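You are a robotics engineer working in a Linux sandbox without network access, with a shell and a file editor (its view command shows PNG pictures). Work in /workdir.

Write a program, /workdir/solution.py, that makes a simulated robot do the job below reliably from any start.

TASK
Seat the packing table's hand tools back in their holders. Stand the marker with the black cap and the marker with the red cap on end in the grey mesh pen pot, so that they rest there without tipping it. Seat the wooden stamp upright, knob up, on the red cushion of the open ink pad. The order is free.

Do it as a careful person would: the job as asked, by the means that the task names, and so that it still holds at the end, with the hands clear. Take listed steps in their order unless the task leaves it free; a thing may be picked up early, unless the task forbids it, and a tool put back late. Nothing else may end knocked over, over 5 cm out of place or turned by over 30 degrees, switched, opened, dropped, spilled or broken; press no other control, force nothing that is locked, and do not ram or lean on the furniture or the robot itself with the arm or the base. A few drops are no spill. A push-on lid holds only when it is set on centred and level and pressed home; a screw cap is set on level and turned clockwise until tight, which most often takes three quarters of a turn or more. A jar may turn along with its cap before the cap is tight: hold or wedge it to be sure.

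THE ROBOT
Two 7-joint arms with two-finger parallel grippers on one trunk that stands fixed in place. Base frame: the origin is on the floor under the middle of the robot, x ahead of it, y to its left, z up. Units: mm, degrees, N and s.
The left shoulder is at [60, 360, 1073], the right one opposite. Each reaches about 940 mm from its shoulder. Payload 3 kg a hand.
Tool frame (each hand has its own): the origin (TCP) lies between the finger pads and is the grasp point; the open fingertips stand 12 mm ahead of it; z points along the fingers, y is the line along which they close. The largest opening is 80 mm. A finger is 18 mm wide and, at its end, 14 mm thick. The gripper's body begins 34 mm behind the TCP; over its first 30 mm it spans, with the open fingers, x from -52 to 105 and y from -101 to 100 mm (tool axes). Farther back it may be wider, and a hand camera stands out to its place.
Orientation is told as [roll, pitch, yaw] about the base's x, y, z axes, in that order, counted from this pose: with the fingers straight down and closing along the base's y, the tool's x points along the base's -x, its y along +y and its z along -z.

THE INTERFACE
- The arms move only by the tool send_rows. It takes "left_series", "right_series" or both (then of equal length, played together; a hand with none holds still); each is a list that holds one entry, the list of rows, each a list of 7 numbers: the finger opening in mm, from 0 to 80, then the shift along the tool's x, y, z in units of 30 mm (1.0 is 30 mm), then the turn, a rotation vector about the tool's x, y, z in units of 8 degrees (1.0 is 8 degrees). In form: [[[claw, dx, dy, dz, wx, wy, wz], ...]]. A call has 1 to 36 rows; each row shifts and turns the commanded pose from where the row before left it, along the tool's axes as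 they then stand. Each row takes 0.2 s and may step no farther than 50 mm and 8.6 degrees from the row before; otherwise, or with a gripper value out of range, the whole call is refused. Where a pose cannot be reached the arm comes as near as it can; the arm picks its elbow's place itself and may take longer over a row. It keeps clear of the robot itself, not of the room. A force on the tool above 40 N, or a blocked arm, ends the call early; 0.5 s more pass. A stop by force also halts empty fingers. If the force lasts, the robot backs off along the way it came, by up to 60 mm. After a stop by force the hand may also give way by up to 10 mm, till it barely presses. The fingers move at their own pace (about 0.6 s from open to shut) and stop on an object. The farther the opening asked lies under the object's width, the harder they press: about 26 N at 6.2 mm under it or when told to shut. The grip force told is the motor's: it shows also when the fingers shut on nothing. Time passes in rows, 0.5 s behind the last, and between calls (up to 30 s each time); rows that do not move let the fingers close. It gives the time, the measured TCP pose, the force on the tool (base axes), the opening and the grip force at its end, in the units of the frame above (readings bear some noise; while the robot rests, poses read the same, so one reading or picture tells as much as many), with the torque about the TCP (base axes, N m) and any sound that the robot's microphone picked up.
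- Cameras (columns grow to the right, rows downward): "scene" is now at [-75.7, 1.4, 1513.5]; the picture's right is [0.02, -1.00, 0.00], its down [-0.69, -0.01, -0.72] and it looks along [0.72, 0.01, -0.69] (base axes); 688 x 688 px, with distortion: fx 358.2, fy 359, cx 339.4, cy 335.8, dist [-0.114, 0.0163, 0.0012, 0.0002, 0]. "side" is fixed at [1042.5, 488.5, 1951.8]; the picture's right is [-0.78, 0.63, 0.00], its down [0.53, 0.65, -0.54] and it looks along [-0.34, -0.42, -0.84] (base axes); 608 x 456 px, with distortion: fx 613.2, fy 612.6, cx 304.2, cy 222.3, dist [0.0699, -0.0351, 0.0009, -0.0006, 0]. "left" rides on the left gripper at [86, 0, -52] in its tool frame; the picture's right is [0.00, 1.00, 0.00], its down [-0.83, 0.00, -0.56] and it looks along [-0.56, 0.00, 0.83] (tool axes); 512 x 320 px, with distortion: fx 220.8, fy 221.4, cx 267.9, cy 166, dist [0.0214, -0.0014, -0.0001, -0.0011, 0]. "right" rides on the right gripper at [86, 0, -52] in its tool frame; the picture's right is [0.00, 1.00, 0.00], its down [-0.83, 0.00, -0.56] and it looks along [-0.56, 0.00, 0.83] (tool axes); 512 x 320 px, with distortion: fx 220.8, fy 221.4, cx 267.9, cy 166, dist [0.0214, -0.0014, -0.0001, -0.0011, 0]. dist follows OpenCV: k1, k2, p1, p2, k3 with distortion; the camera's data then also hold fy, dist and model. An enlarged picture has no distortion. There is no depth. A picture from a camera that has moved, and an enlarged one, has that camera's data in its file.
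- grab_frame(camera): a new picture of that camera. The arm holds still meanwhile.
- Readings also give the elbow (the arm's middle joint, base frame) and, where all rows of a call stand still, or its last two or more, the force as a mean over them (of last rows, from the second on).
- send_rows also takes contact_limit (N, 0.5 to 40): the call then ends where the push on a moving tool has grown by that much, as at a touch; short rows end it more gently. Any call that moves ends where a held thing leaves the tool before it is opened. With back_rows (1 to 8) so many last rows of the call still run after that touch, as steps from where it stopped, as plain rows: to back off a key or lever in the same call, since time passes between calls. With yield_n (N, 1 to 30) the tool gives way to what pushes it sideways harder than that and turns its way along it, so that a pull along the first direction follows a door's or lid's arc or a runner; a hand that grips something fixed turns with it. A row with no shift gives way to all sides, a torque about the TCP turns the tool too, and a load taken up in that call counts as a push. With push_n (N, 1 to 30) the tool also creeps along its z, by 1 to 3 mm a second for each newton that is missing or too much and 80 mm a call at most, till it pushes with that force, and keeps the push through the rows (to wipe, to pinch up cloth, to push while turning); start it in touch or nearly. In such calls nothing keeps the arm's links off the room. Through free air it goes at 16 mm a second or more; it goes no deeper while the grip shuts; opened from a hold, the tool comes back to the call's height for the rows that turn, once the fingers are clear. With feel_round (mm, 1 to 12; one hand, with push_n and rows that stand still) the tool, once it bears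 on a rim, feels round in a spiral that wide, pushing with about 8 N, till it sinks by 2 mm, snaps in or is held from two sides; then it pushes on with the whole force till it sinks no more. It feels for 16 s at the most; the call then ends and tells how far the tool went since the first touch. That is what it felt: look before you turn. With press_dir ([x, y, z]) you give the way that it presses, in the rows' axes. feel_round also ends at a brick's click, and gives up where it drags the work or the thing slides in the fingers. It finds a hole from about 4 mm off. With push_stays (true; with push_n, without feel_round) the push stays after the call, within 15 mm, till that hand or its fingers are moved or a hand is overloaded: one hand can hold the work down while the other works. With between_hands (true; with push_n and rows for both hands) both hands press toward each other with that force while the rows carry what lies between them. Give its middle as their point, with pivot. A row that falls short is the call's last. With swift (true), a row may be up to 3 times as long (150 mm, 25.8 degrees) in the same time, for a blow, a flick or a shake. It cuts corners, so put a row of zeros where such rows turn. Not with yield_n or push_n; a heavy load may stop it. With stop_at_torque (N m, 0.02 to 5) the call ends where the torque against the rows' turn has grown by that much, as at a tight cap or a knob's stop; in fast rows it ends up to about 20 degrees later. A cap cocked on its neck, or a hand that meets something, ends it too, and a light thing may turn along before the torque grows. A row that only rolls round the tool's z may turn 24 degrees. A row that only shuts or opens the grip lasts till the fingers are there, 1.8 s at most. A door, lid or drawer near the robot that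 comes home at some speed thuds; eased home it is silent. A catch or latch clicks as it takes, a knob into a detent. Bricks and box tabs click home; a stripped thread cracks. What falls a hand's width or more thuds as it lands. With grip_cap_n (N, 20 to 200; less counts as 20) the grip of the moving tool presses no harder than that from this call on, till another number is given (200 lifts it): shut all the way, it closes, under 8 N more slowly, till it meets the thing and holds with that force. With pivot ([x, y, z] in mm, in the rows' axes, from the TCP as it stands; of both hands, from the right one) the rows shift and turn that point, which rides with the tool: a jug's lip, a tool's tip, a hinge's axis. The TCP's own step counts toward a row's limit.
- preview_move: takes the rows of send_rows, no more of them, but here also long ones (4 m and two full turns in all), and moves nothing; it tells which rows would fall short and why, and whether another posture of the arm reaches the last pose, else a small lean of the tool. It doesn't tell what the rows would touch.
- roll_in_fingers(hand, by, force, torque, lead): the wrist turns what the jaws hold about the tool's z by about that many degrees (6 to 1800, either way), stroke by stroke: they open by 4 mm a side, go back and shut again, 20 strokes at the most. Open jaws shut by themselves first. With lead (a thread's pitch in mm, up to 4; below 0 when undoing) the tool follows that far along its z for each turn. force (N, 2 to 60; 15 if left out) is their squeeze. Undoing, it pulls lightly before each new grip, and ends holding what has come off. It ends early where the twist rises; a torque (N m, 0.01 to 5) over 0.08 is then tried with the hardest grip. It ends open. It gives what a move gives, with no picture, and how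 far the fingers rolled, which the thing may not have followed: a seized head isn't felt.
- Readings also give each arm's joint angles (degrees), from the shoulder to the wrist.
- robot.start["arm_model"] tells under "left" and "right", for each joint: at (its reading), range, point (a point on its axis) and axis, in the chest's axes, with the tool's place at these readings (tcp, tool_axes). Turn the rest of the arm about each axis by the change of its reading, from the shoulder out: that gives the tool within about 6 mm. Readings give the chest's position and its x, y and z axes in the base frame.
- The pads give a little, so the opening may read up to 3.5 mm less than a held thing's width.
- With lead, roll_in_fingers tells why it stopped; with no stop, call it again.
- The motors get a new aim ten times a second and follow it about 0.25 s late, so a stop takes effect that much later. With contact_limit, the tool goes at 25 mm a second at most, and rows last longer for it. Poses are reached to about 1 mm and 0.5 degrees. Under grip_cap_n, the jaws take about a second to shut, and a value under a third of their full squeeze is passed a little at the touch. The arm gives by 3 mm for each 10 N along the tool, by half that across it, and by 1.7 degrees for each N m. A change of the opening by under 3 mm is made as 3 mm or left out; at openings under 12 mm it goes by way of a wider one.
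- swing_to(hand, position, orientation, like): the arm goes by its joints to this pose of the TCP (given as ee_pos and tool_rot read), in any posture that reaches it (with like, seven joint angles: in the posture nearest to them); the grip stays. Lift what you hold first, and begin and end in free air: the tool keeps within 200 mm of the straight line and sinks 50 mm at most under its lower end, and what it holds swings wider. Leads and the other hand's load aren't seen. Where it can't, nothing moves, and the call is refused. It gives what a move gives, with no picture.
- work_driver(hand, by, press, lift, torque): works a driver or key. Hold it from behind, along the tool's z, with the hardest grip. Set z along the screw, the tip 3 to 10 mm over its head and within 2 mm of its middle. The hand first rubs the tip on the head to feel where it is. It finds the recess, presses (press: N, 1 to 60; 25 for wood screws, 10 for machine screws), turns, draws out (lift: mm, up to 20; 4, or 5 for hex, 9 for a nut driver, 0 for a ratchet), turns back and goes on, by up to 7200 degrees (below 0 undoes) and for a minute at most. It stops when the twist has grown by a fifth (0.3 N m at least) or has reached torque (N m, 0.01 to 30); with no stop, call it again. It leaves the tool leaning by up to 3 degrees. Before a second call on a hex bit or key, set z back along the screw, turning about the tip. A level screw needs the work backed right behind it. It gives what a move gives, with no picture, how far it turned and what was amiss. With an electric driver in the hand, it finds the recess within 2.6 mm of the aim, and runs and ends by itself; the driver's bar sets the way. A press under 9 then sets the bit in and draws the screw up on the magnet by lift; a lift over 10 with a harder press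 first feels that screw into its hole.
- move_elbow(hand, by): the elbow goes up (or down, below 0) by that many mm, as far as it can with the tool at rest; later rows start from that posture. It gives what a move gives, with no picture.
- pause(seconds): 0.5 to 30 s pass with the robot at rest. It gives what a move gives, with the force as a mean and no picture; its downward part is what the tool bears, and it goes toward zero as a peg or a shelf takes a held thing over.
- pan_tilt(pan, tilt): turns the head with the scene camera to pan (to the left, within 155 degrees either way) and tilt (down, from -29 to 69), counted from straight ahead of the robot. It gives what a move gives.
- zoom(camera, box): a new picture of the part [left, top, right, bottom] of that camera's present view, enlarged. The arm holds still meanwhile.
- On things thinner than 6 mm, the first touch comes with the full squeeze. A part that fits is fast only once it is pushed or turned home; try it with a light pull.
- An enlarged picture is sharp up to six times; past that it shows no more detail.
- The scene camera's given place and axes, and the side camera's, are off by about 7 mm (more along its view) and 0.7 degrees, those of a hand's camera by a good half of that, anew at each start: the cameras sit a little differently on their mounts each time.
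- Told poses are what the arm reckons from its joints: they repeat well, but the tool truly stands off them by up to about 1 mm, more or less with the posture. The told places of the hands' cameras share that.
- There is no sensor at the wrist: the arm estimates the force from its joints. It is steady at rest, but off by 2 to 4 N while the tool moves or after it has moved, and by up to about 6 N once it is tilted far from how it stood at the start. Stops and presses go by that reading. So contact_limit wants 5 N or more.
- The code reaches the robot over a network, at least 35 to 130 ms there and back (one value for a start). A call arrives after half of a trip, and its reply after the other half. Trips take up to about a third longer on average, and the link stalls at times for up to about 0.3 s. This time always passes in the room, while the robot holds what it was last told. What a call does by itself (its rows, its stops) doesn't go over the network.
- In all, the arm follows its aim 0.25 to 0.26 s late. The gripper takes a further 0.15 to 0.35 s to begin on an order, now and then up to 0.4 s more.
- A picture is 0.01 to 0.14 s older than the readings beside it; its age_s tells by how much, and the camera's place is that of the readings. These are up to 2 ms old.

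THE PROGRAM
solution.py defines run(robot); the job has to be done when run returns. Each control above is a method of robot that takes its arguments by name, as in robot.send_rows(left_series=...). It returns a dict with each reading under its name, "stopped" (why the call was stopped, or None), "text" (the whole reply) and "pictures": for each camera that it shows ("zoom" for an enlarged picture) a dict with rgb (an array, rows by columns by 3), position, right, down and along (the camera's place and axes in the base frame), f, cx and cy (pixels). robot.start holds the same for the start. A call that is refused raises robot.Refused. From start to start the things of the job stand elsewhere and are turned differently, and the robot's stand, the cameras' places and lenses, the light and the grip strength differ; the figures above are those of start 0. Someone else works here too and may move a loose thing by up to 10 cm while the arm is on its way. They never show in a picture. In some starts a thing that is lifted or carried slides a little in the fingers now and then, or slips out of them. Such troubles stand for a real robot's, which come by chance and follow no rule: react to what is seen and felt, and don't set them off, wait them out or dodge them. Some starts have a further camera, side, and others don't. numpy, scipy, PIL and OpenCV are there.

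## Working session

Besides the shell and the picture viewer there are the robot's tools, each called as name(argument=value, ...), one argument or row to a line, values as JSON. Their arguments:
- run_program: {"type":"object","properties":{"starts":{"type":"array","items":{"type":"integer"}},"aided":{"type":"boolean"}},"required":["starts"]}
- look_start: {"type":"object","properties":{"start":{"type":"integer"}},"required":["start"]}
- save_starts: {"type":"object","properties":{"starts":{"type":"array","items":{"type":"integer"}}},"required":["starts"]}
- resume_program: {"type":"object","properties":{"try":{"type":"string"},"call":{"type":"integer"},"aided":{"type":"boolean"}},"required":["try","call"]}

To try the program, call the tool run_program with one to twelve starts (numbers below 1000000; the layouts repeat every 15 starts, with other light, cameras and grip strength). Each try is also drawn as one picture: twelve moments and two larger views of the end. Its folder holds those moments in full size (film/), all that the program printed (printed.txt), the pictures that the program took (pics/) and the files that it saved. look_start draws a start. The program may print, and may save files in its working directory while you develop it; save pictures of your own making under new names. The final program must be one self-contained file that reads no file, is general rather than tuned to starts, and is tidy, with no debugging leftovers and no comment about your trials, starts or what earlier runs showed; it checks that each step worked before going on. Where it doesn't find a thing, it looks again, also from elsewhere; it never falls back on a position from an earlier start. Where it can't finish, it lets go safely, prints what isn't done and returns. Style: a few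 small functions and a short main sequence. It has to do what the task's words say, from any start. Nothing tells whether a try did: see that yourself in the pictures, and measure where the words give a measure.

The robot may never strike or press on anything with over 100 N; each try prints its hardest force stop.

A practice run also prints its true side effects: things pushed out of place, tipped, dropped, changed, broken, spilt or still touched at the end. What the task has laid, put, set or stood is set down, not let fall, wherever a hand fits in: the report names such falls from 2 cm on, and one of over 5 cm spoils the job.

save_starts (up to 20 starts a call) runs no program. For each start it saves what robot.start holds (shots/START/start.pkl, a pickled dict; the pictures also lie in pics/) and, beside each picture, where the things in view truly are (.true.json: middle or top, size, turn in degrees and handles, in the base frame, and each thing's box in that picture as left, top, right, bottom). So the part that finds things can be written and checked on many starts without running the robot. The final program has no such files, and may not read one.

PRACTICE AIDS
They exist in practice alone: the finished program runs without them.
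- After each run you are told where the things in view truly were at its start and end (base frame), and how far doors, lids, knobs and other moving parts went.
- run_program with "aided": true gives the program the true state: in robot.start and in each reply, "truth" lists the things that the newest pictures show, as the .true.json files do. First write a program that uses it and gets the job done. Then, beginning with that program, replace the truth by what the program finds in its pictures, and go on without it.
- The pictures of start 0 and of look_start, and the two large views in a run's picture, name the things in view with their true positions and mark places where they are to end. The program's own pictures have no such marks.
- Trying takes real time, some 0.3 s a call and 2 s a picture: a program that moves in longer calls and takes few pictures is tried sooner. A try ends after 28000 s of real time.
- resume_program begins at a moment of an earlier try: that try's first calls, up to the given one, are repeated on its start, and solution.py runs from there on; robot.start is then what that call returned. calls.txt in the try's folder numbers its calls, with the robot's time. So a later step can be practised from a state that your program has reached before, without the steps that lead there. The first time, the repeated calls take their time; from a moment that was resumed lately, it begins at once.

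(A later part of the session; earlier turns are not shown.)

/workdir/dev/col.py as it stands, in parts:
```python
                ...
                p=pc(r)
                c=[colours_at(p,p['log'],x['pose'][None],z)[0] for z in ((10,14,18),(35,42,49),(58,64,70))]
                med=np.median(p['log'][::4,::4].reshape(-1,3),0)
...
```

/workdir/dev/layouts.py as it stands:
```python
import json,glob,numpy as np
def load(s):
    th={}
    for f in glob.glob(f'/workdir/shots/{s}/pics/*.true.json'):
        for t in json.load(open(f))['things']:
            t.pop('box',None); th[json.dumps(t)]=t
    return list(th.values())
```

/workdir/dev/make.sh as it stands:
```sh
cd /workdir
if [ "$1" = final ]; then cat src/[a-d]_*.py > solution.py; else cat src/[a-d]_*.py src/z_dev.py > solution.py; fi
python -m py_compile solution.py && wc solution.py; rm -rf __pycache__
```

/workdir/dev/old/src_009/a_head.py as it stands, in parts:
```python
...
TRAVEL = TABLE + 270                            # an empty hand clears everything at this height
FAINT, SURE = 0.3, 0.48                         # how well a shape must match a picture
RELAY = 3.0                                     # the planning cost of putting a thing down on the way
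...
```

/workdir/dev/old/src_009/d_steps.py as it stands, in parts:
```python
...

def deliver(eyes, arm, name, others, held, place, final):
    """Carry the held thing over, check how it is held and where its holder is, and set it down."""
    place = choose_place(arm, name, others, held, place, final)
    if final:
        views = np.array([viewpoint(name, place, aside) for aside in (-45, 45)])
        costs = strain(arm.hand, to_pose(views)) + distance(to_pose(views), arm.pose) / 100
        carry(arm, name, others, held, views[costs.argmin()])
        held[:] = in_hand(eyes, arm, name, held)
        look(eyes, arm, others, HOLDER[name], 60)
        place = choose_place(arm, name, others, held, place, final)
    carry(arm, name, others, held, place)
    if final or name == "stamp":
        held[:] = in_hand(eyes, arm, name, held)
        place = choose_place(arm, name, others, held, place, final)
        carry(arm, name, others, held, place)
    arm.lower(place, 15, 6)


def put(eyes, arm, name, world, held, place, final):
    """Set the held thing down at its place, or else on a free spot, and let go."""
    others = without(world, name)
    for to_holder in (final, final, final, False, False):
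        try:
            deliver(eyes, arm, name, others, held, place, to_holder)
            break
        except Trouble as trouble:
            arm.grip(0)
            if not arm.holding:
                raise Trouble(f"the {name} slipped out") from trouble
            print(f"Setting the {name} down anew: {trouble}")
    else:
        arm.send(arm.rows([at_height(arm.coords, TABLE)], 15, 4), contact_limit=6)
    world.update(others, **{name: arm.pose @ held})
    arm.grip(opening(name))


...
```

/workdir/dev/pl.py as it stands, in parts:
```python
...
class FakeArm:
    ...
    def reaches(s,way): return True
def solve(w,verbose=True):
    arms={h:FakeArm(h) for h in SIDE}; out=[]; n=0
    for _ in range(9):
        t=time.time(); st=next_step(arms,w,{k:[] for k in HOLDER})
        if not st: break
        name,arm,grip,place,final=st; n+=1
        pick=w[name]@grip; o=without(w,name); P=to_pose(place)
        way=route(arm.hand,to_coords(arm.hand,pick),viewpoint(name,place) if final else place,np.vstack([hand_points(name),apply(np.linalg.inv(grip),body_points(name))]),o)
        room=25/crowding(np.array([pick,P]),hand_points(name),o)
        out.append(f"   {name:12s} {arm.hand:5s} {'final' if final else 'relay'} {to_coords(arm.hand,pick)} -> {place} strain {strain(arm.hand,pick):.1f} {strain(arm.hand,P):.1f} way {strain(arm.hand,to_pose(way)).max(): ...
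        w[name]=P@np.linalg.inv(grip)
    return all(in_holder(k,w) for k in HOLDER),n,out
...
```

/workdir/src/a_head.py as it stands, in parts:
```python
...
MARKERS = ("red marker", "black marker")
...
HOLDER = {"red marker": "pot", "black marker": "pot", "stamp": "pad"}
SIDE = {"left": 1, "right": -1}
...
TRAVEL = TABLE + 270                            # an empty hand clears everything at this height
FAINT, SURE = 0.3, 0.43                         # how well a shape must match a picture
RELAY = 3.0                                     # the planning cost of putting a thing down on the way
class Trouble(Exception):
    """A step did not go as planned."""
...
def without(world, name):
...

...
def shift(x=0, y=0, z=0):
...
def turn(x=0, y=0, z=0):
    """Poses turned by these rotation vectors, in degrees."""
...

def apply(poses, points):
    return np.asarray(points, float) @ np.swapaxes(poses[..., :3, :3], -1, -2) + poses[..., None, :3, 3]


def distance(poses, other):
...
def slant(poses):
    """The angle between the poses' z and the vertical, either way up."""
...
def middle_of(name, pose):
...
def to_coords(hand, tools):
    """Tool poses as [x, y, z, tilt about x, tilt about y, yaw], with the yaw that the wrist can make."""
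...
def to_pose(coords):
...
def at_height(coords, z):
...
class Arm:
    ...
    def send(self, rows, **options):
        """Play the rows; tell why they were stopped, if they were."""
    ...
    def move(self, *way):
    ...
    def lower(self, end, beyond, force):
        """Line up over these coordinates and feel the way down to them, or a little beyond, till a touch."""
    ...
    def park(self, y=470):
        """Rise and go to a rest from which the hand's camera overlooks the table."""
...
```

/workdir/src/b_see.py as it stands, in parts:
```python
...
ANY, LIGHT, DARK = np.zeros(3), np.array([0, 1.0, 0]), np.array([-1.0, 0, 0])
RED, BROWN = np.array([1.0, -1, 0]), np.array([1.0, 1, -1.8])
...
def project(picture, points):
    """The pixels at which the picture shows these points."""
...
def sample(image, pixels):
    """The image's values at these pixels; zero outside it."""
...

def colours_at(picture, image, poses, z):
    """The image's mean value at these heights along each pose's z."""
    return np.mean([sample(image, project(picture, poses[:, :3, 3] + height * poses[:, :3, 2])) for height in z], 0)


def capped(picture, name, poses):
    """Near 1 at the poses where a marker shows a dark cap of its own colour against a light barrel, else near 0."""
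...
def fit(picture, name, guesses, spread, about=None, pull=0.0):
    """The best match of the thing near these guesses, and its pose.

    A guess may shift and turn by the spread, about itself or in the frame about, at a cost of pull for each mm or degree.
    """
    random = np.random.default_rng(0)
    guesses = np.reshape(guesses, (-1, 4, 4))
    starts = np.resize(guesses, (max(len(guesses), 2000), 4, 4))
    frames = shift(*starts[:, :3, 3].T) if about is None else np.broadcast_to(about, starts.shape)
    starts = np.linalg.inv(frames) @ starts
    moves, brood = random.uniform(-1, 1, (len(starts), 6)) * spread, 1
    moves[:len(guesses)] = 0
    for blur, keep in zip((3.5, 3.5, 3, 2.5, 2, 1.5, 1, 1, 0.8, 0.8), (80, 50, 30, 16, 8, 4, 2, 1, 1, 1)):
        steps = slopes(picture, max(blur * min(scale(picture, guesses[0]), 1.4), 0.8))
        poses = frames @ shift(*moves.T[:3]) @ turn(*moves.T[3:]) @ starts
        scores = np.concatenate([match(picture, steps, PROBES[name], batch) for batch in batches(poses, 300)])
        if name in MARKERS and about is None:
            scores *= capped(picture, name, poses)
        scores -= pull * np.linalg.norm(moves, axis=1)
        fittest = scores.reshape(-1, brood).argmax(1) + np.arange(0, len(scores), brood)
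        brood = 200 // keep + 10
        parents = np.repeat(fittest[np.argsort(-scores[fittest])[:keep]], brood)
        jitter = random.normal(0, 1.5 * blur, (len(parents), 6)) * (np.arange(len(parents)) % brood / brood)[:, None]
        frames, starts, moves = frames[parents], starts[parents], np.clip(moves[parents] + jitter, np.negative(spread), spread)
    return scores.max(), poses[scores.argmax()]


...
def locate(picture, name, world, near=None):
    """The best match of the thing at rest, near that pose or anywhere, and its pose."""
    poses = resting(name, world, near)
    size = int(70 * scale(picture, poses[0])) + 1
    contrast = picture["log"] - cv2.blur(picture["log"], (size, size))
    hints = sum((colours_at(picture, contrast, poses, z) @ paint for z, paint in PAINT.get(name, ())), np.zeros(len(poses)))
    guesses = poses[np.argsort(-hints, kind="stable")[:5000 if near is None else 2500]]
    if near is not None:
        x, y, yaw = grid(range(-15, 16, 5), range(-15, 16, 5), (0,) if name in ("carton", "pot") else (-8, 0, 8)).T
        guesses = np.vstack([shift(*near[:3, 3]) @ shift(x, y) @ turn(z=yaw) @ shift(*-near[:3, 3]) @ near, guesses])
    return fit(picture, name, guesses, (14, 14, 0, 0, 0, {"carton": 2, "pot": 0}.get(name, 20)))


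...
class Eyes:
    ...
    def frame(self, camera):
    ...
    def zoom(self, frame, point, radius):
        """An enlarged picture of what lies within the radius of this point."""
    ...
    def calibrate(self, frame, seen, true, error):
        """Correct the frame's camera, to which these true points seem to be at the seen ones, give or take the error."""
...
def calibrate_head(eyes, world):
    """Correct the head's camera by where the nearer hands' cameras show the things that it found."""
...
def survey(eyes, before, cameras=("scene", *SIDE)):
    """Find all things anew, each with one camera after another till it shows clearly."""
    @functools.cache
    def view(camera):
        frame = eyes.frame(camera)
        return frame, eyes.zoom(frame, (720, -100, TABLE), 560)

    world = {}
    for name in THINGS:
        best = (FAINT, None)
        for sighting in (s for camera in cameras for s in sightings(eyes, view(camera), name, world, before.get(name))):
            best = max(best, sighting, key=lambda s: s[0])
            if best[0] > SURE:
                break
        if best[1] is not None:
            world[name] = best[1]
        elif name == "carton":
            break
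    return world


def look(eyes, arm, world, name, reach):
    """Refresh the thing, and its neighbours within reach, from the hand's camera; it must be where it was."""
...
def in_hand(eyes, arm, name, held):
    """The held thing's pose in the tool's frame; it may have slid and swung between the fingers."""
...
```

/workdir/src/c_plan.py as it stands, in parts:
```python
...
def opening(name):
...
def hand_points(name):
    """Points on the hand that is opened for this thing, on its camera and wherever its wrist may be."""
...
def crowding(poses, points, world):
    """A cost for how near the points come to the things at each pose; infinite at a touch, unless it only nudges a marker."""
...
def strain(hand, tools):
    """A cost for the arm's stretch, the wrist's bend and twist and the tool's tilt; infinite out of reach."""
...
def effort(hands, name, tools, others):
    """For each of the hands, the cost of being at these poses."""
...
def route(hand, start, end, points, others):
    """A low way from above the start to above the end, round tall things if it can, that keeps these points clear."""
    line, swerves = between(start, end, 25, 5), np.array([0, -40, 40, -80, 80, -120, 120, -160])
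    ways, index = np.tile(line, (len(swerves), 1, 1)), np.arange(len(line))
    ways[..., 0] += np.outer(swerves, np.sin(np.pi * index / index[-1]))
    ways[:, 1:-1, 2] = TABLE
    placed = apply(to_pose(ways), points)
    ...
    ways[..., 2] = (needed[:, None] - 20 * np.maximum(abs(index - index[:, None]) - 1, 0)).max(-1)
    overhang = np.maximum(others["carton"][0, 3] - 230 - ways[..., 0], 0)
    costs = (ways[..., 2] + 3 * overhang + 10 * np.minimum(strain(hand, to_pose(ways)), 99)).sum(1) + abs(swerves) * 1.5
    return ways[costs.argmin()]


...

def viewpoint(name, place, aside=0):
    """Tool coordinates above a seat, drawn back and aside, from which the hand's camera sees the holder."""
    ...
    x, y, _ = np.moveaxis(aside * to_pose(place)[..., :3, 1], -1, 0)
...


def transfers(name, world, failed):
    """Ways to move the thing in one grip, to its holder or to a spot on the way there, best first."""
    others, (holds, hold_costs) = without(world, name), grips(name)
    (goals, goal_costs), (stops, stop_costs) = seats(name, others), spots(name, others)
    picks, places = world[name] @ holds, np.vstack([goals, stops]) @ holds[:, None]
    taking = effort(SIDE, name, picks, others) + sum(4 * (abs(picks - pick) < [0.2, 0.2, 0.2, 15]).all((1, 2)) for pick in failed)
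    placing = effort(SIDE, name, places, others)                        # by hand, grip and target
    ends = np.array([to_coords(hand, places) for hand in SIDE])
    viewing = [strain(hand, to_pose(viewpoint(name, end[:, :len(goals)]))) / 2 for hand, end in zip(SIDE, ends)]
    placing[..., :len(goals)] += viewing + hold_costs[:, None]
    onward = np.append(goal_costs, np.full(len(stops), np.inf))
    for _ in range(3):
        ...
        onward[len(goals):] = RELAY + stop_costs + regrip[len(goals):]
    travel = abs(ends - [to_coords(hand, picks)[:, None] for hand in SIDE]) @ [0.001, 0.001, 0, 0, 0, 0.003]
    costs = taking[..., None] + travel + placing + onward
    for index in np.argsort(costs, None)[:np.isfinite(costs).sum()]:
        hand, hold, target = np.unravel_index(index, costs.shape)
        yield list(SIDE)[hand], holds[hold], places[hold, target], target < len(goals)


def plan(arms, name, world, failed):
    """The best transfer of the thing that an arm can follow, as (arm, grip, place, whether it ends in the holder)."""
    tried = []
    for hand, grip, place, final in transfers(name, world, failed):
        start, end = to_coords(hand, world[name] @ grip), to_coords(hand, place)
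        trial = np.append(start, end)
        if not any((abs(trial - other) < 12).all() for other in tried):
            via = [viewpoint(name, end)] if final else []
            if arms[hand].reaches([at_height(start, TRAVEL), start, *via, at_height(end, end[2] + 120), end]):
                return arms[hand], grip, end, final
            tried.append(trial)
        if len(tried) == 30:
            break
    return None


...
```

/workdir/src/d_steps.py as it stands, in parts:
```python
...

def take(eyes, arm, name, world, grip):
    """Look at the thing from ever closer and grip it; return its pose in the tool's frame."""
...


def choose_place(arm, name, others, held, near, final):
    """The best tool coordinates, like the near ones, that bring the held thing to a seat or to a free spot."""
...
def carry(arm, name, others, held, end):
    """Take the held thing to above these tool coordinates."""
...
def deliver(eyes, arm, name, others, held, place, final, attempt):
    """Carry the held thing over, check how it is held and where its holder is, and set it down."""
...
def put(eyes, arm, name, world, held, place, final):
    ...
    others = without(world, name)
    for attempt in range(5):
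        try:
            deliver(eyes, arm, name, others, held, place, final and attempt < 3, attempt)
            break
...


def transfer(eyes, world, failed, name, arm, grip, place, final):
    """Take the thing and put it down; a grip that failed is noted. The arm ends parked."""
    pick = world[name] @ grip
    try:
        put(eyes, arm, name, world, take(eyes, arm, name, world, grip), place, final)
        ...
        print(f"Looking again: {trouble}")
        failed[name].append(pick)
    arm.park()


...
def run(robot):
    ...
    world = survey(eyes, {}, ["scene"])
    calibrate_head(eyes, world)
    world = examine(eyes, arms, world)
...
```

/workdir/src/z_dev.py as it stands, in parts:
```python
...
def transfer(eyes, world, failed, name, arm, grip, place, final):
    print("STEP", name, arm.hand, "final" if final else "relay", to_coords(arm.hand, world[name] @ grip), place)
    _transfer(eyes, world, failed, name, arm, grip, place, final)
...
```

View /workdir/dev/a.png

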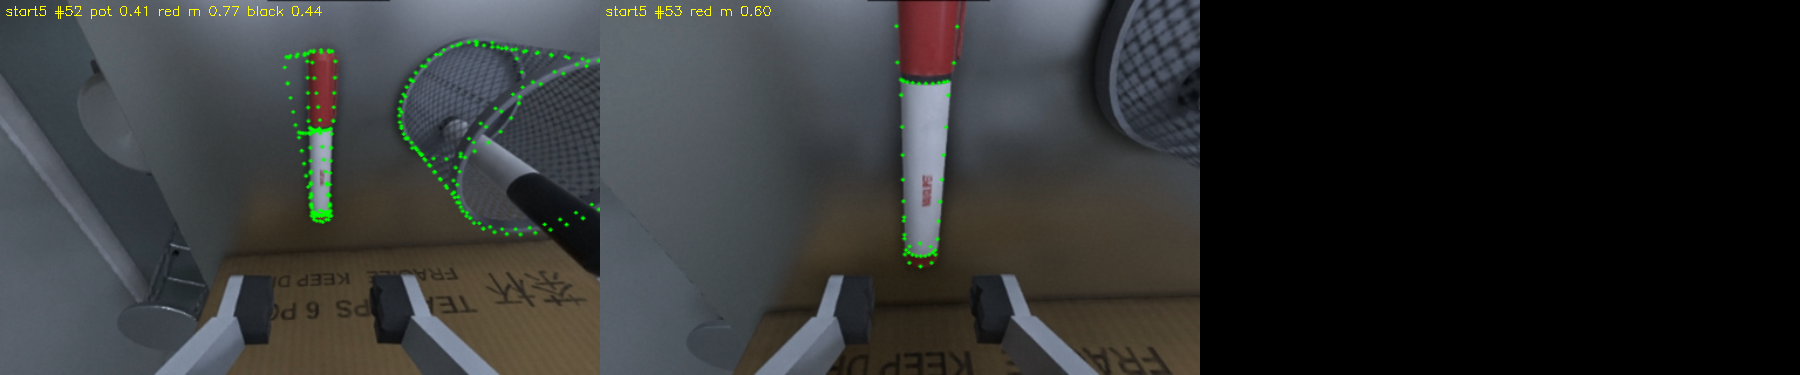

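```bash
cd /workdir && cp -r src dev/old/src_010 && python - <<'EOF'
import re
def sub(f,a,b):
    s=open(f).read(); assert s.count(a)==1,(f,s.count(a),a); open(f,'w').write(s.replace(a,b))
def func(f,name,new):
    s=open(f).read(); m=re.search(r'^def '+name+r'\(.*?(?=^\S|\Z)',s[0:],re.S|re.M)
    m=re.search(r'^def '+name+r'\(.*?\n(?=\n\n\S|\Z)',s,re.S|re.M); assert m,name
    open(f,'w').write(s[:m.start()]+new+s[m.end()+(0 if new else 2):])
A,B,C,D,Z=[f'src/{n}.py' for n in 'a_head b_see c_plan d_steps z_dev'.split()]
sub(A,'FAINT, SURE = 0.3, 0.43 ','FAINT, SURE = 0.3, 0.48 ')
sub(A,'''def apply(poses, points):''','''def spun(poses, degrees):
    """The poses turned about the vertical through their origins."""
    origins = shift(*poses[..., :3, 3].T)
    return origins @ turn(z=degrees) @ np.linalg.inv(origins) @ poses


def swing(start, end):
    """The shortest turn from one direction to another."""
    return turn(*Rotation.align_vectors([end], [start])[0].as_rotvec(degrees=True))


def apply(poses, points):''')
func(B,'sample','''def sample(image, pixels, outside=cv2.BORDER_CONSTANT):
    """The image's values at these pixels."""
    rows = np.resize(pixels.astype(np.float32), (len(pixels) // 1000 + 1, 1000, 2))
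    return cv2.remap(image, rows, None, cv2.INTER_LINEAR, None, outside).reshape(-1, image.shape[2])[:len(pixels)]
''')
func(B,'colours_at','''def colours_at(picture, image, poses, z):
    """The image's mean value at these heights along each pose's z."""
    spots = (project(picture, poses[:, :3, 3] + height * poses[:, :3, 2]) for height in z)
    return np.mean([sample(image, pixels, cv2.BORDER_REPLICATE) for pixels in spots], 0)
''')
func(B,'capped','''def coloured(picture, name, poses):
    """Near 1 at the poses where the stamp shows wood, or a marker its own dark cap on a light barrel; else near 0."""
    if name == "stamp":
        redness = colours_at(picture, picture["log"], poses, range(14, 70, 10)) @ RED
        return expit(30 * (redness - 0.1)) * expit(30 * (0.55 - redness))
    cap = colours_at(picture, picture["log"], poses, range(26, 60, 8)) - colours_at(picture, picture["log"], poses, range(-50, 12, 10))
    return expit(-10 * (cap @ LIGHT + 0.25)) * expit((20 if name == "red marker" else -20) * (cap @ RED - 0.2))
''')
sub(B,'''        if name in MARKERS and about is None:
            scores *= capped(picture, name, poses)''','''        if name in HOLDER and about is None:
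            scores *= coloured(picture, name, poses)''')
sub(B,'''shift(*near[:3, 3]) @ shift(x, y) @ turn(z=yaw) @ shift(*-near[:3, 3]) @ near, guesses''','''shift(x, y) @ spun(near, yaw), guesses''')
sub(B,'''    guesses = poses[np.argsort(-hints''','''    hints[abs(project(picture, poses[:, :3, 3]) / picture["rgb"].shape[1::-1] - 0.5).max(1) > 0.5] = -np.inf
    guesses = poses[np.argsort(-hints''')
func(B,'calibrate_head','''def calibrate_head(eyes, arms, world):
    """Correct the head's camera by where the hands' cameras show, from near by, the things that it found."""
    seen, true = [], []
    for hand, arm in arms.items():
        for name, pose in without(world, "carton").items():
            if pose[1, 3] * SIDE[hand] > 0:
                arm.send(arm.rows([[pose[0, 3] - 150, pose[1, 3], TRAVEL, 0, 0, 0]], 40, 7))
                score, found = fit(eyes.frame(hand), name, pose, (50, 50, 0, 0, 0, 4))
                if score > SURE:
                    seen.append(pose[:3, 3])
                    true.append(found[:3, 3])
        arm.park()
    if seen:
        eyes.calibrate(eyes.frame("scene"), np.array(seen), np.array(true), 2)
''')
sub(B,'''            if best[0] > SURE:
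                break''','''            if best[0] > (FAINT if name == "carton" else SURE):
                break''')
func(B,'look','''def look(eyes, arm, name, world, tool, tolerance):
    """Refresh the thing's pose from the hand's camera, and return the tool's pose moved along with its axis."""
    picture, expected = eyes.frame(arm.hand), world[name]
    score, seen = locate(picture, name, world, expected)
    if name == "stamp" and slant(seen) > 20:        # it may have fallen onto something
        score, seen = fit(picture, name, seen, np.full(6, 20), pull=0.003)
    if score < FAINT:
        raise Trouble(f"the {name} is not where it was")
    world[name] = seen
    moved = shift(*seen[:3, 3]) @ swing(expected[:3, 2], seen[:3, 2]) @ shift(*-expected[:3, 3]) @ tool
    if distance(moved, tool) > tolerance or seen[:3, 2] @ expected[:3, 2] < np.cos(np.radians(tolerance)):
        raise Trouble(f"the {name} has been moved")
    return moved


def check_holder(eyes, name, world):
    """Make sure that the head's camera does not show the holder elsewhere."""
    score, seen = locate(eyes.zoom(eyes.frame("scene"), middle_of(name, world[name]), 160), name, world, world[name])
    if score > SURE and distance(seen, world[name]) > 15:
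        world[name] = seen
        raise Trouble(f"the {name} has been moved")
''')
func(C,'viewpoint','')
sub(C,'carton"][0, 3] - 230 - ways','carton"][0, 3] - 190 - ways')
sub(C,'3 * overhang','1.5 * overhang')
sub(C,'''    picks, places = world[name] @ holds, np.vstack([goals, stops]) @ holds[:, None]
    taking = effort(SIDE, name, picks, others) + sum(4 * (abs(picks - pick) < [0.2, 0.2, 0.2, 15]).all((1, 2)) for pick in failed)
''','''    skews = np.array([[0], [30], [-30]])                                # the closing fingers turn a marker into line
    picks, places = spun(world[name] @ holds, skews), np.vstack([goals, stops]) @ holds[:, None]
    taking = effort(SIDE, name, picks, others) + abs(skews) / 6         # by hand, skew and grip
    taking += sum(4 * (abs(picks - pick) < [0.2, 0.2, 0.2, 15]).all((2, 3)) for pick in failed)
    picks = picks[taking.argmin(1), np.arange(len(holds))]
''')
sub(C,'''    viewing = [strain(hand, to_pose(viewpoint(name, end[:, :len(goals)]))) / 2 for hand, end in zip(SIDE, ends)]
    placing[..., :len(goals)] += viewing + hold_costs[:, None]
''','''    placing[..., :len(goals)] += hold_costs[:, None]
''')
sub(C,'''    travel = abs(ends - [to_coords(hand, picks)[:, None] for hand in SIDE]) @ [0.001, 0.001, 0, 0, 0, 0.003]
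    costs = taking[..., None] + travel''','''    starts, ends = (np.array([to_coords(hand, tools) for hand, tools in zip(SIDE, both)]) for both in (picks, [places] * 2))
    travel = abs(ends - starts[:, :, None]) @ [0.001, 0.001, 0, 0, 0, 0.003]
    costs = taking.min(1)[..., None] + travel''')
sub(C,'''    ends = np.array([to_coords(hand, places) for hand in SIDE])
''','')
sub(C,'yield list(SIDE)[hand], holds[hold], places[hold, target], target < len(goals)','yield list(SIDE)[hand], starts[hand, hold], ends[hand, hold, target], target < len(goals)')
sub(C,'''    """Ways to move the thing in one grip, to its holder or to a spot on the way there, best first."""''','''    """Ways to move the thing in one grip, to its holder or to a spot on the way there, best first.

    Each is (hand, tool coordinates at the pick and at the place, whether it ends in the holder).
    """''')
func(C,'plan','''def plan(arms, name, world, failed):
    """The best transfer of the thing that an arm can follow."""
    tried = []
    for hand, pick, place, final in transfers(name, world, failed):
        trial = np.append(pick, place)
        if not any((abs(trial - other) < 12).all() for other in tried):
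            if arms[hand].reaches([at_height(pick, TRAVEL), pick, at_height(place, place[2] + 120), place]):
                return arms[hand], pick, place, final
            tried.append(trial)
        if len(tried) == 30:
            break
    return None
''')
func(D,'take','''def take(eyes, arm, name, world, pick):
    """Look at the thing from ever closer and grip it; return its pose in the tool's frame."""
    arm.claw, tool = opening(name), to_pose(pick)
    hover = np.append(middle_of(name, world[name]) - 140 * tool[:3, 2], pick[3:])
    hover[2] = route(arm.hand, pick, hover, hand_points(name), world)[:, 2].max()
    arm.move(at_height(hover, TRAVEL), hover)
    for height, tolerance in ((40, 30), (0, 15)):
        tool = look(eyes, arm, name, world, tool, tolerance)
        if np.isinf(crowding(tool[None], hand_points(name), without(world, name))):
            raise Trouble(f"there is no room for the hand at the {name}")
        arm.lower(to_coords(arm.hand, shift(z=height) @ tool), 0, 8)
    held = np.linalg.inv(arm.pose) @ world[name]
    arm.grip(0)
    if not arm.holding:
        raise Trouble(f"the fingers missed the {name}")
    return swing(held[:3, 2], held[:3, 2] * [1, 0, 1]) @ held if name in MARKERS else held
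''')
func(D,'deliver','''def deliver(eyes, arm, name, others, held, place, final):
    """Carry the held thing over, check how it is held and where its holder is, and set it down."""
    place = choose_place(arm, name, others, held, place, final)
    carry(arm, name, others, held, place)
    if final or name == "stamp":
        held[:] = in_hand(eyes, arm, name, held)
        place = choose_place(arm, name, others, held, place, final)
        carry(arm, name, others, held, place)
    if final:
        check_holder(eyes, HOLDER[name], others)
    arm.lower(place, 15, 6)
''')
sub(D,'''    for attempt in range(5):
        try:
            deliver(eyes, arm, name, others, held, place, final and attempt < 3, attempt)''','''    for to_holder in (final, final, final, False, False):
        try:
            deliver(eyes, arm, name, others, held, place, to_holder)''')
sub(D,'name, arm, grip, place, final):','name, arm, pick, place, final):')
sub(D,'''    pick = world[name] @ grip
''','')
sub(D,'take(eyes, arm, name, world, grip)','take(eyes, arm, name, world, pick)')
sub(D,'failed[name].append(pick)','failed[name].append(to_pose(pick))')
sub(D,'calibrate_head(eyes, world)','calibrate_head(eyes, arms, world)')
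sub(Z,'to_coords(arm.hand, world[name] @ grip), place','grip, place')
sub('dev/pl.py','''        pick=w[name]@grip; o=''','''        pick=to_pose(grip); held=np.linalg.inv(pick)@w[name]
        if name in MARKERS: held=swing(held[:3,2],held[:3,2]*[1,0,1])@held
        grip=np.linalg.inv(held); o=''')
sub('dev/pl.py','viewpoint(name,place) if final else place','place')
EOF
sed -n '/^def transfers/,/^def plan/p' src/c_plan.py; cd dev; time python pl.py 'range(15)' | cut -c1-170
```

```text
def transfers(name, world, failed):
    """Ways to move the thing in one grip, to its holder or to a spot on the way there, best first.

    Each is (hand, tool coordinates at the pick and at the place, whether it ends in the holder).
    """
    others, (holds, hold_costs) = without(world, name), grips(name)
    (goals, goal_costs), (stops, stop_costs) = seats(name, others), spots(name, others)
    skews = np.array([[0], [30], [-30]])                                # the closing fingers turn a marker into line
    picks, places = spun(world[name] @ holds, skews), np.vstack([goals, stops]) @ holds[:, None]
    taking = effort(SIDE, name, picks, others) + abs(skews) / 6         # by hand, skew and grip
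    taking += sum(4 * (abs(picks - pick) < [0.2, 0.2, 0.2, 15]).all((2, 3)) for pick in failed)
    picks = picks[taking.argmin(1), np.arange(len(holds))]
    placing = effort(SIDE, name, places, others)                        # by hand, grip and target
    placing[..., :len(goals)] += hold_costs[:, None]
    onward = np.append(goal_costs, np.full(len(stops), np.inf))
    for _ in range(3):
        regrip = (placing + (placing + onward).min(2, keepdims=True)).min((0, 1))
        onward[len(goals):] = RELAY + stop_costs + regrip[len(goals):]
    starts, ends = (np.array([to_coords(hand, tools) for hand, tools in zip(SIDE, both)]) for both in (picks, [places] * 2))
    travel = abs(ends - starts[:, :, None]) @ [0.001, 0.001, 0, 0, 0, 0.003]
    costs = taking.min(1)[..., None] + travel + placing + onward
    for index in np.argsort(costs, None)[:np.isfinite(costs).sum()]:
        hand, hold, target = np.unravel_index(index, costs.shape)
        yield list(SIDE)[hand], starts[hand, hold], ends[hand, hold, target], target < len(goals)


def plan(arms, name, world, failed):
layout 0 True 3
   stamp        right final [ 783. -481.  825.   -6.  -29.  -12.] -> [674. 253. 839.  20. -22.  43.] strain 0.1 1.5 way 1.4 room [52. 51.] z 133/183 t=0.9
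   black marker right final [ 639. -111.  776.   43.   12.  -75.] -> [740.  60. 880. -23. -39. -30.] strain 1.7 0.5 way 1.7 room [36. 15.] z 171/228 t=0.5
   red marker   right final [ 690. -230.  776.  -10.  -39.  165.] -> [707.  55. 880.  13. -48.  15.] strain 0.6 0.8 way 0.8 room [60. 15.] z 121/271 t=0.6
layout 1 True 3
   black marker left  final [ 706.  169.  776.    9.  -44. -169.] -> [863.  58. 880. -23. -39. -30.] strain 0.5 0.5 way 1.2 room [20. 15.] z 128/228 t=0.7
   stamp        right final [ 837. -307.  825.   19.  -41.   25.] -> [693. 279. 839.  28. -35.  39.] strain 0.5 2.4 way 2.3 room [38. 47.] z 93/102 t=2.3
   red marker   left  final [ 674. -129.  776.  -20.  -40. -207.] -> [830.  57. 880. -12. -43. -15.] strain 0.8 0.5 way 0.6 room [60. 15.] z 170/271 t=0.7
layout 2 True 3
   stamp        right final [ 648. -441.  825.  -30.  -33.  -42.] -> [687. 280. 839.  20. -40.  27.] strain 0.5 2.4 way 2.2 room [60. 46.] z 99/105 t=1.5
   black marker right final [618. 115. 776. -32. -24. 126.] -> [796.  47. 880.  43. -25.  60.] strain 1.1 0.8 way 0.9 room [30. 16.] z 151/228 t=0.9
   red marker   right final [ 666. -234.  776.  -25.  -37.  146.] -> [760.  51. 880.  12. -43.  15.] strain 0.5 0.5 way 0.5 room [60. 15.] z 123/270 t=1.0
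layout 3 True 3
   black marker right final [607.  63. 776.  -9. -44. 168.] -> [686. -24. 880.  39.  22. 120.] strain 0.5 0.5 way 0.6 room [22. 15.] z 157/228 t=0.7
   stamp        right final [ 801. -442.  825.   22.  -39.   30.] -> [674. 225. 839.   5. -45.   7.] strain 0.5 1.0 way 1.7 room [26. 46.] z 145/224 t=1.8
   red marker   right final [ 608. -342.  776.   45.   -6.  -98.] -> [644. -16. 880. -12. -43. -15.] strain 1.8 0.5 way 1.8 room [60. 15.] z 153/271 t=0.6
layout 4 True 3
   stamp        left  final [ 573. -353.  825.  -25.  -17.  -56.] -> [707. 267. 839. -30.  -5. -80.] strain 2.0 0.1 way 1.9 room [60. 58.] z 98/124 t=2.3
   red marker   left  final [ 553. -158.  776.    2.  -45. -178.] -> [ 755. -175.  880.  -32.  -32.  -45.] strain 0.5 1.2 way 0.9 room [60. 15.] z 140/228 t=0.8
   black marker left  final [ 571.   59.  776.   43.  -15. -109.] -> [ 726. -178.  880.  -12.  -43.  -15.] strain 0.5 0.6 way 0.5 room [60. 12.] z 129/271 t=0.9
layout 5 True 4
   black marker right final [678. 155. 776.  -7. -44. 171.] -> [ 686. -294.  880.   32.   32.  135.] strain 0.5 0.5 way 0.6 room [17. 15.] z 135/228 t=0.7
   stamp        right final [ 595. -446.  825.   29.    9.  107.] -> [619. 246. 839.  27. -13.  65.] strain 0.1 0.1 way 0.1 room [60. 60.] z 143/225 t=2.7
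   red marker   right relay [ 740. -392.  773.    0.   -0.   -4.] -> [719. -64. 773.   0.   0. -30.] strain 0.0 0.0 way 0.0 room [ 7. 60.] z 138/176 t=0.7
   red marker   right final [635. -16. 776. -22. -39. 150.] -> [ 645. -278.  880.  -23.  -39.  -30.] strain 0.5 0.5 way 0.5 room [60. 14.] z 163/271 t=1.0
layout 6 True 3
   stamp        right final [ 765. -525.  825.   11.  -28.   21.] -> [654. 219. 839.  24. -18.  52.] strain 0.1 0.1 way 0.1 room [60. 60.] z 126/181 t=0.7
   red marker   right final [ 645. -102.  776.   14.  -32.  203.] -> [ 791. -248.  880.   39.  -39.   45.] strain 3.5 1.1 way 3.0 room [59. 16.] z 162/228 t=0.6
   black marker right final [707.  -7. 776.  26. -30. 221.] -> [ 761. -225.  880.  -13.  -48.  -15.] strain 2.3 0.8 way 2.5 room [59. 15.] z 120/271 t=0.7
layout 7 True 3
   stamp        right final [ 648. -384.  825.   16.  -25.   33.] -> [661. 279. 839.  20. -22.  42.] strain 0.1 1.9 way 1.8 room [60. 60.] z 100/124 t=1.3
   red marker   left  final [ 608. -208.  776.   23.  -39. -150.] -> [ 802. -135.  880.  -23.  -39.  -30.] strain 1.9 1.8 way 1.7 room [60. 15.] z 141/228 t=0.6
   black marker left  final [ 718.   19.  776.   20.  -40. -154.] -> [ 774. -136.  880.  -12.  -43.  -15.] strain 0.5 1.0 way 0.8 room [31. 12.] z 121/271 t=0.5
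layout 8 True 5
   stamp        right relay [ 808. -443.  825.   -2.  -30.   -4.] -> [691.  80. 825.  -8. -29. -15.] strain 0.1 0.1 way 0.1 room [29. 58.] z 96/102 t=1.1
   stamp        left  final [691.  80. 825. -13.  -7. -60.] -> [ 736.  255.  839.  -12.    9. -125.] strain 0.0 0.0 way 0.0 room [52. 60.] z 95/96 t=1.1
   black marker left  relay [607. 120. 773.   0.  -0. -82.] -> [642.  80. 773.   0.   0.   0.] strain 0.0 0.0 way 0.0 room [60. 56.] z 39/39 t=0.7
   black marker right final [642.  80. 776.   0. -45. 180.] -> [787. -38. 880.  43. -12.  75.] strain 0.5 0.5 way 1.0 room [60. 15.] z 165/228 t=0.6
   red marker   right final [ 595. -150.  776.  -16.  -42.  159.] -> [750. -33. 880.  12. -43.  15.] strain 0.5 0.5 way 0.5 room [60. 15.] z 129/270 t=0.6
layout 9 True 4
   stamp        right final [ 765. -482.  825.   16.  -25.   33.] -> [687. 236. 839.  21. -21.  45.] strain 0.1 1.4 way 1.2 room [60. 47.] z 110/133 t=1.4
   black marker right relay [ 682. -121.  773.    0.   -0.  115.] -> [ 716. -160.  773.    0.   -0.  180.] strain 0.0 0.0 way 0.0 room [60. 39.] z 39/39 t=0.6
   black marker left  final [ 642. -160.  776.   -0.  -45. -180.] -> [ 648.   47.  880.  -32.   32. -135.] strain 0.5 0.5 way 1.2 room [42. 15.] z 130/228 t=0.6
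   red marker   right final [ 661. -261.  776.  -39.  -22.  119.] -> [604.  42. 880.  -0. -45.   0.] strain 0.5 0.5 way 0.5 room [41. 15.] z 153/271 t=0.7
layout 10 True 4
   black marker right final [706.  80. 776. -15. -43. 161.] -> [800. -43. 880.  43. -12.  75.] strain 0.5 0.5 way 0.9 room [27. 15.] z 176/228 t=0.5
   stamp        left  final [ 619. -253.  825.  -25.  -17.  -56.] -> [703. 225. 839.  13. -27.  26.] strain 0.1 0.1 way 0.1 room [60. 60.] z 92/97 t=1.7
   red marker   right relay [ 735. -294.  773.    0.   -0.   89.] -> [ 705. -228.  773.   -0.   -0.  150.] strain 0.0 0.0 way 0.0 room [21. 56.] z 39/39 t=0.5
   red marker   right final [ 685. -216.  776.  -23.  -39.  150.] -> [763. -38. 880.  12. -43.  15.] strain 0.5 0.5 way 0.5 room [56. 15.] z 123/270 t=0.5
layout 11 True 4
   stamp        right final [ 760. -424.  825.   -9.  -29.  -17.] -> [665. 278. 839.  21. -22.  44.] strain 0.1 1.9 way 1.9 room [60. 60.] z 115/178 t=1.0
   black marker right final [617.  55. 776. -17. -42. 158.] -> [701. -81. 880.  39.  22. 120.] strain 0.5 0.5 way 0.7 room [27. 15.] z 144/228 t=0.5
   red marker   right relay [ 700. -260.  773.    0.   -0.  105.] -> [ 606. -240.  773.    0.   -0.  180.] strain 0.0 0.0 way 0.0 room [53. 31.] z 41/48 t=0.5
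   red marker   left  final [ 606. -240.  776.    0.  -45. -180.] -> [659. -73. 880. -12. -43. -15.] strain 0.6 0.5 way 0.5 room [59. 15.] z 172/271 t=0.5
layout 12 True 4
   black marker left  final [ 617.  121.  776.   31.  -32. -136.] -> [799.  17. 880. -43. -12. -75.] strain 0.5 0.5 way 0.5 room [60. 15.] z 145/228 t=0.5
   stamp        right relay [ 704. -342.  825.    0.   -0.   45.] -> [ 691. -120.  825.    0.   -0.   60.] strain 0.0 0.0 way 0.0 room [60. 60.] z 98/102 t=1.9
   stamp        left  final [ 690. -120.  825.   -0.  -30.   -0.] -> [728. 282. 839.  27. -14.  63.] strain 0.1 0.1 way 0.1 room [51. 60.] z 92/97 t=2.0
   red marker   left  final [ 613. -215.  776.   -2.  -45. -182.] -> [762.  12. 880. -12. -43. -15.] strain 0.5 0.5 way 0.5 room [60. 15.] z 172/271 t=0.6
layout 13 True 3
   stamp        right final [ 792. -438.  825.    9.  -44.   12.] -> [766. 196. 839.  24. -38.  32.] strain 0.6 2.4 way 2.1 room [45. 37.] z 135/181 t=1.1
   black marker left  final [ 651.   -6.  776.   37.  -26. -125.] -> [809.   1. 880. -39. -23. -60.] strain 0.5 0.5 way 0.5 room [48. 15.] z 148/228 t=0.5
   red marker   left  final [ 641. -264.  776.   -1.  -45. -181.] -> [773.  -3. 880. -12. -43. -15.] strain 2.1 0.5 way 1.9 room [60. 15.] z 145/270 t=0.6
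layout 14 True 5
   stamp        right relay [ 715. -445.  825.   -0.  -15.   -1.] -> [741. -40. 825.  -4. -14. -15.] strain 0.0 0.0 way 0.0 room [60. 60.] z 94/102 t=1.3
   stamp        left  final [741. -40. 825. -11. -11. -45.] -> [ 747.  260.  839.  -11.   10. -130.] strain 0.0 0.0 way 0.0 room [60. 60.] z 99/104 t=1.3
   red marker   right relay [ 702. -348.  773.    0.   -0.   28.] -> [ 699. -175.  773.    0.   -0.  -30.] strain 0.0 0.0 way 0.0 room [60. 45.] z 39/39 t=0.4
   red marker   right final [ 699. -175.  776.  -23.  -39.  150.] -> [ 865. -147.  880.   22.  -39.   30.] strain 0.5 0.5 way 0.5 room [60. 15.] z 136/228 t=0.4
   black marker right final [745.  52. 776.  14. -43. 198.] -> [ 832. -146.  880.   12.  -43.   15.] strain 0.5 0.5 way 2.3 room [60. 15.] z 143/270 t=0.5
real	0m27.381s
user	0m49.922s
sys	0m1.081s
```

```bash
cd /workdir && sed -i 's|ways\[..., 2\] + 1.5 \* overhang|ways[..., 2] + overhang ** 2 / 60|' src/c_plan.py && cd dev && sed -i 's|z {way|edge {(way[1:-1,0]-w["carton"][0,3]+285).min():.0f} z {way|; s|w\["carton"\]\[0,3\]+285|w['"'"'carton'"'"'][0,3]+285|' pl.py && python pl.py 'range(15)' | grep -v ^layout | sed 's/\[.*\] strain.*edge/edge/' | sort | awk '{printf "%s %s %s e%s z%s | ", $1,$(NF-6),$(NF-5),$(NF-3),$(NF-1)}'; cd ..; sh dev/make.sh
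```

```text
black left final e43 z145/228 | black left final e46 z126/271 | black left final e72 z148/228 | black left final e77 z128/228 | black left final e77 z130/228 | black left final e84 z121/271 | black left relay e29 z39/39 | black right final e137 z176/228 | black right final e148 z135/228 | black right final e40 z151/228 | black right final e44 z157/228 | black right final e55 z144/228 | black right final e55 z151/228 | black right final e72 z120/271 | black right final e74 z143/270 | black right final e78 z165/228 | black right relay e104 z39/39 | red left final e25 z140/228 | red left final e30 z141/228 | red left final e34 z147/270 | red left final e34 z172/271 | red left final e45 z150/271 | red left final e61 z145/270 | red right final e110 z121/271 | red right final e20 z129/270 | red right final e30 z127/271 | red right final e30 z144/271 | red right final e41 z153/271 | red right final e69 z162/228 | red right final e70 z136/228 | red right final e82 z120/270 | red right final e96 z123/270 | red right relay e100 z39/39 | red right relay e191 z138/176 | red right relay e32 z41/48 | red right relay e79 z39/39 | stamp left final e111 z99/104 | stamp left final e114 z95/96 | stamp left final e42 z92/97 | stamp left final e48 z94/102 | stamp left final e87 z92/97 | stamp right final e114 z110/133 | stamp right final e187 z135/181 | stamp right final e41 z93/102 | stamp right final e66 z129/181 | stamp right final e68 z96/102 | stamp right final e69 z93/102 | stamp right final e70 z99/105 | stamp right final e92 z131/183 | stamp right final e97 z115/178 | stamp right final e99 z145/224 | stamp right relay e112 z98/102 | stamp right relay e80 z96/102 | stamp right relay e86 z94/102 |   901  5725 44779 solution.py
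```

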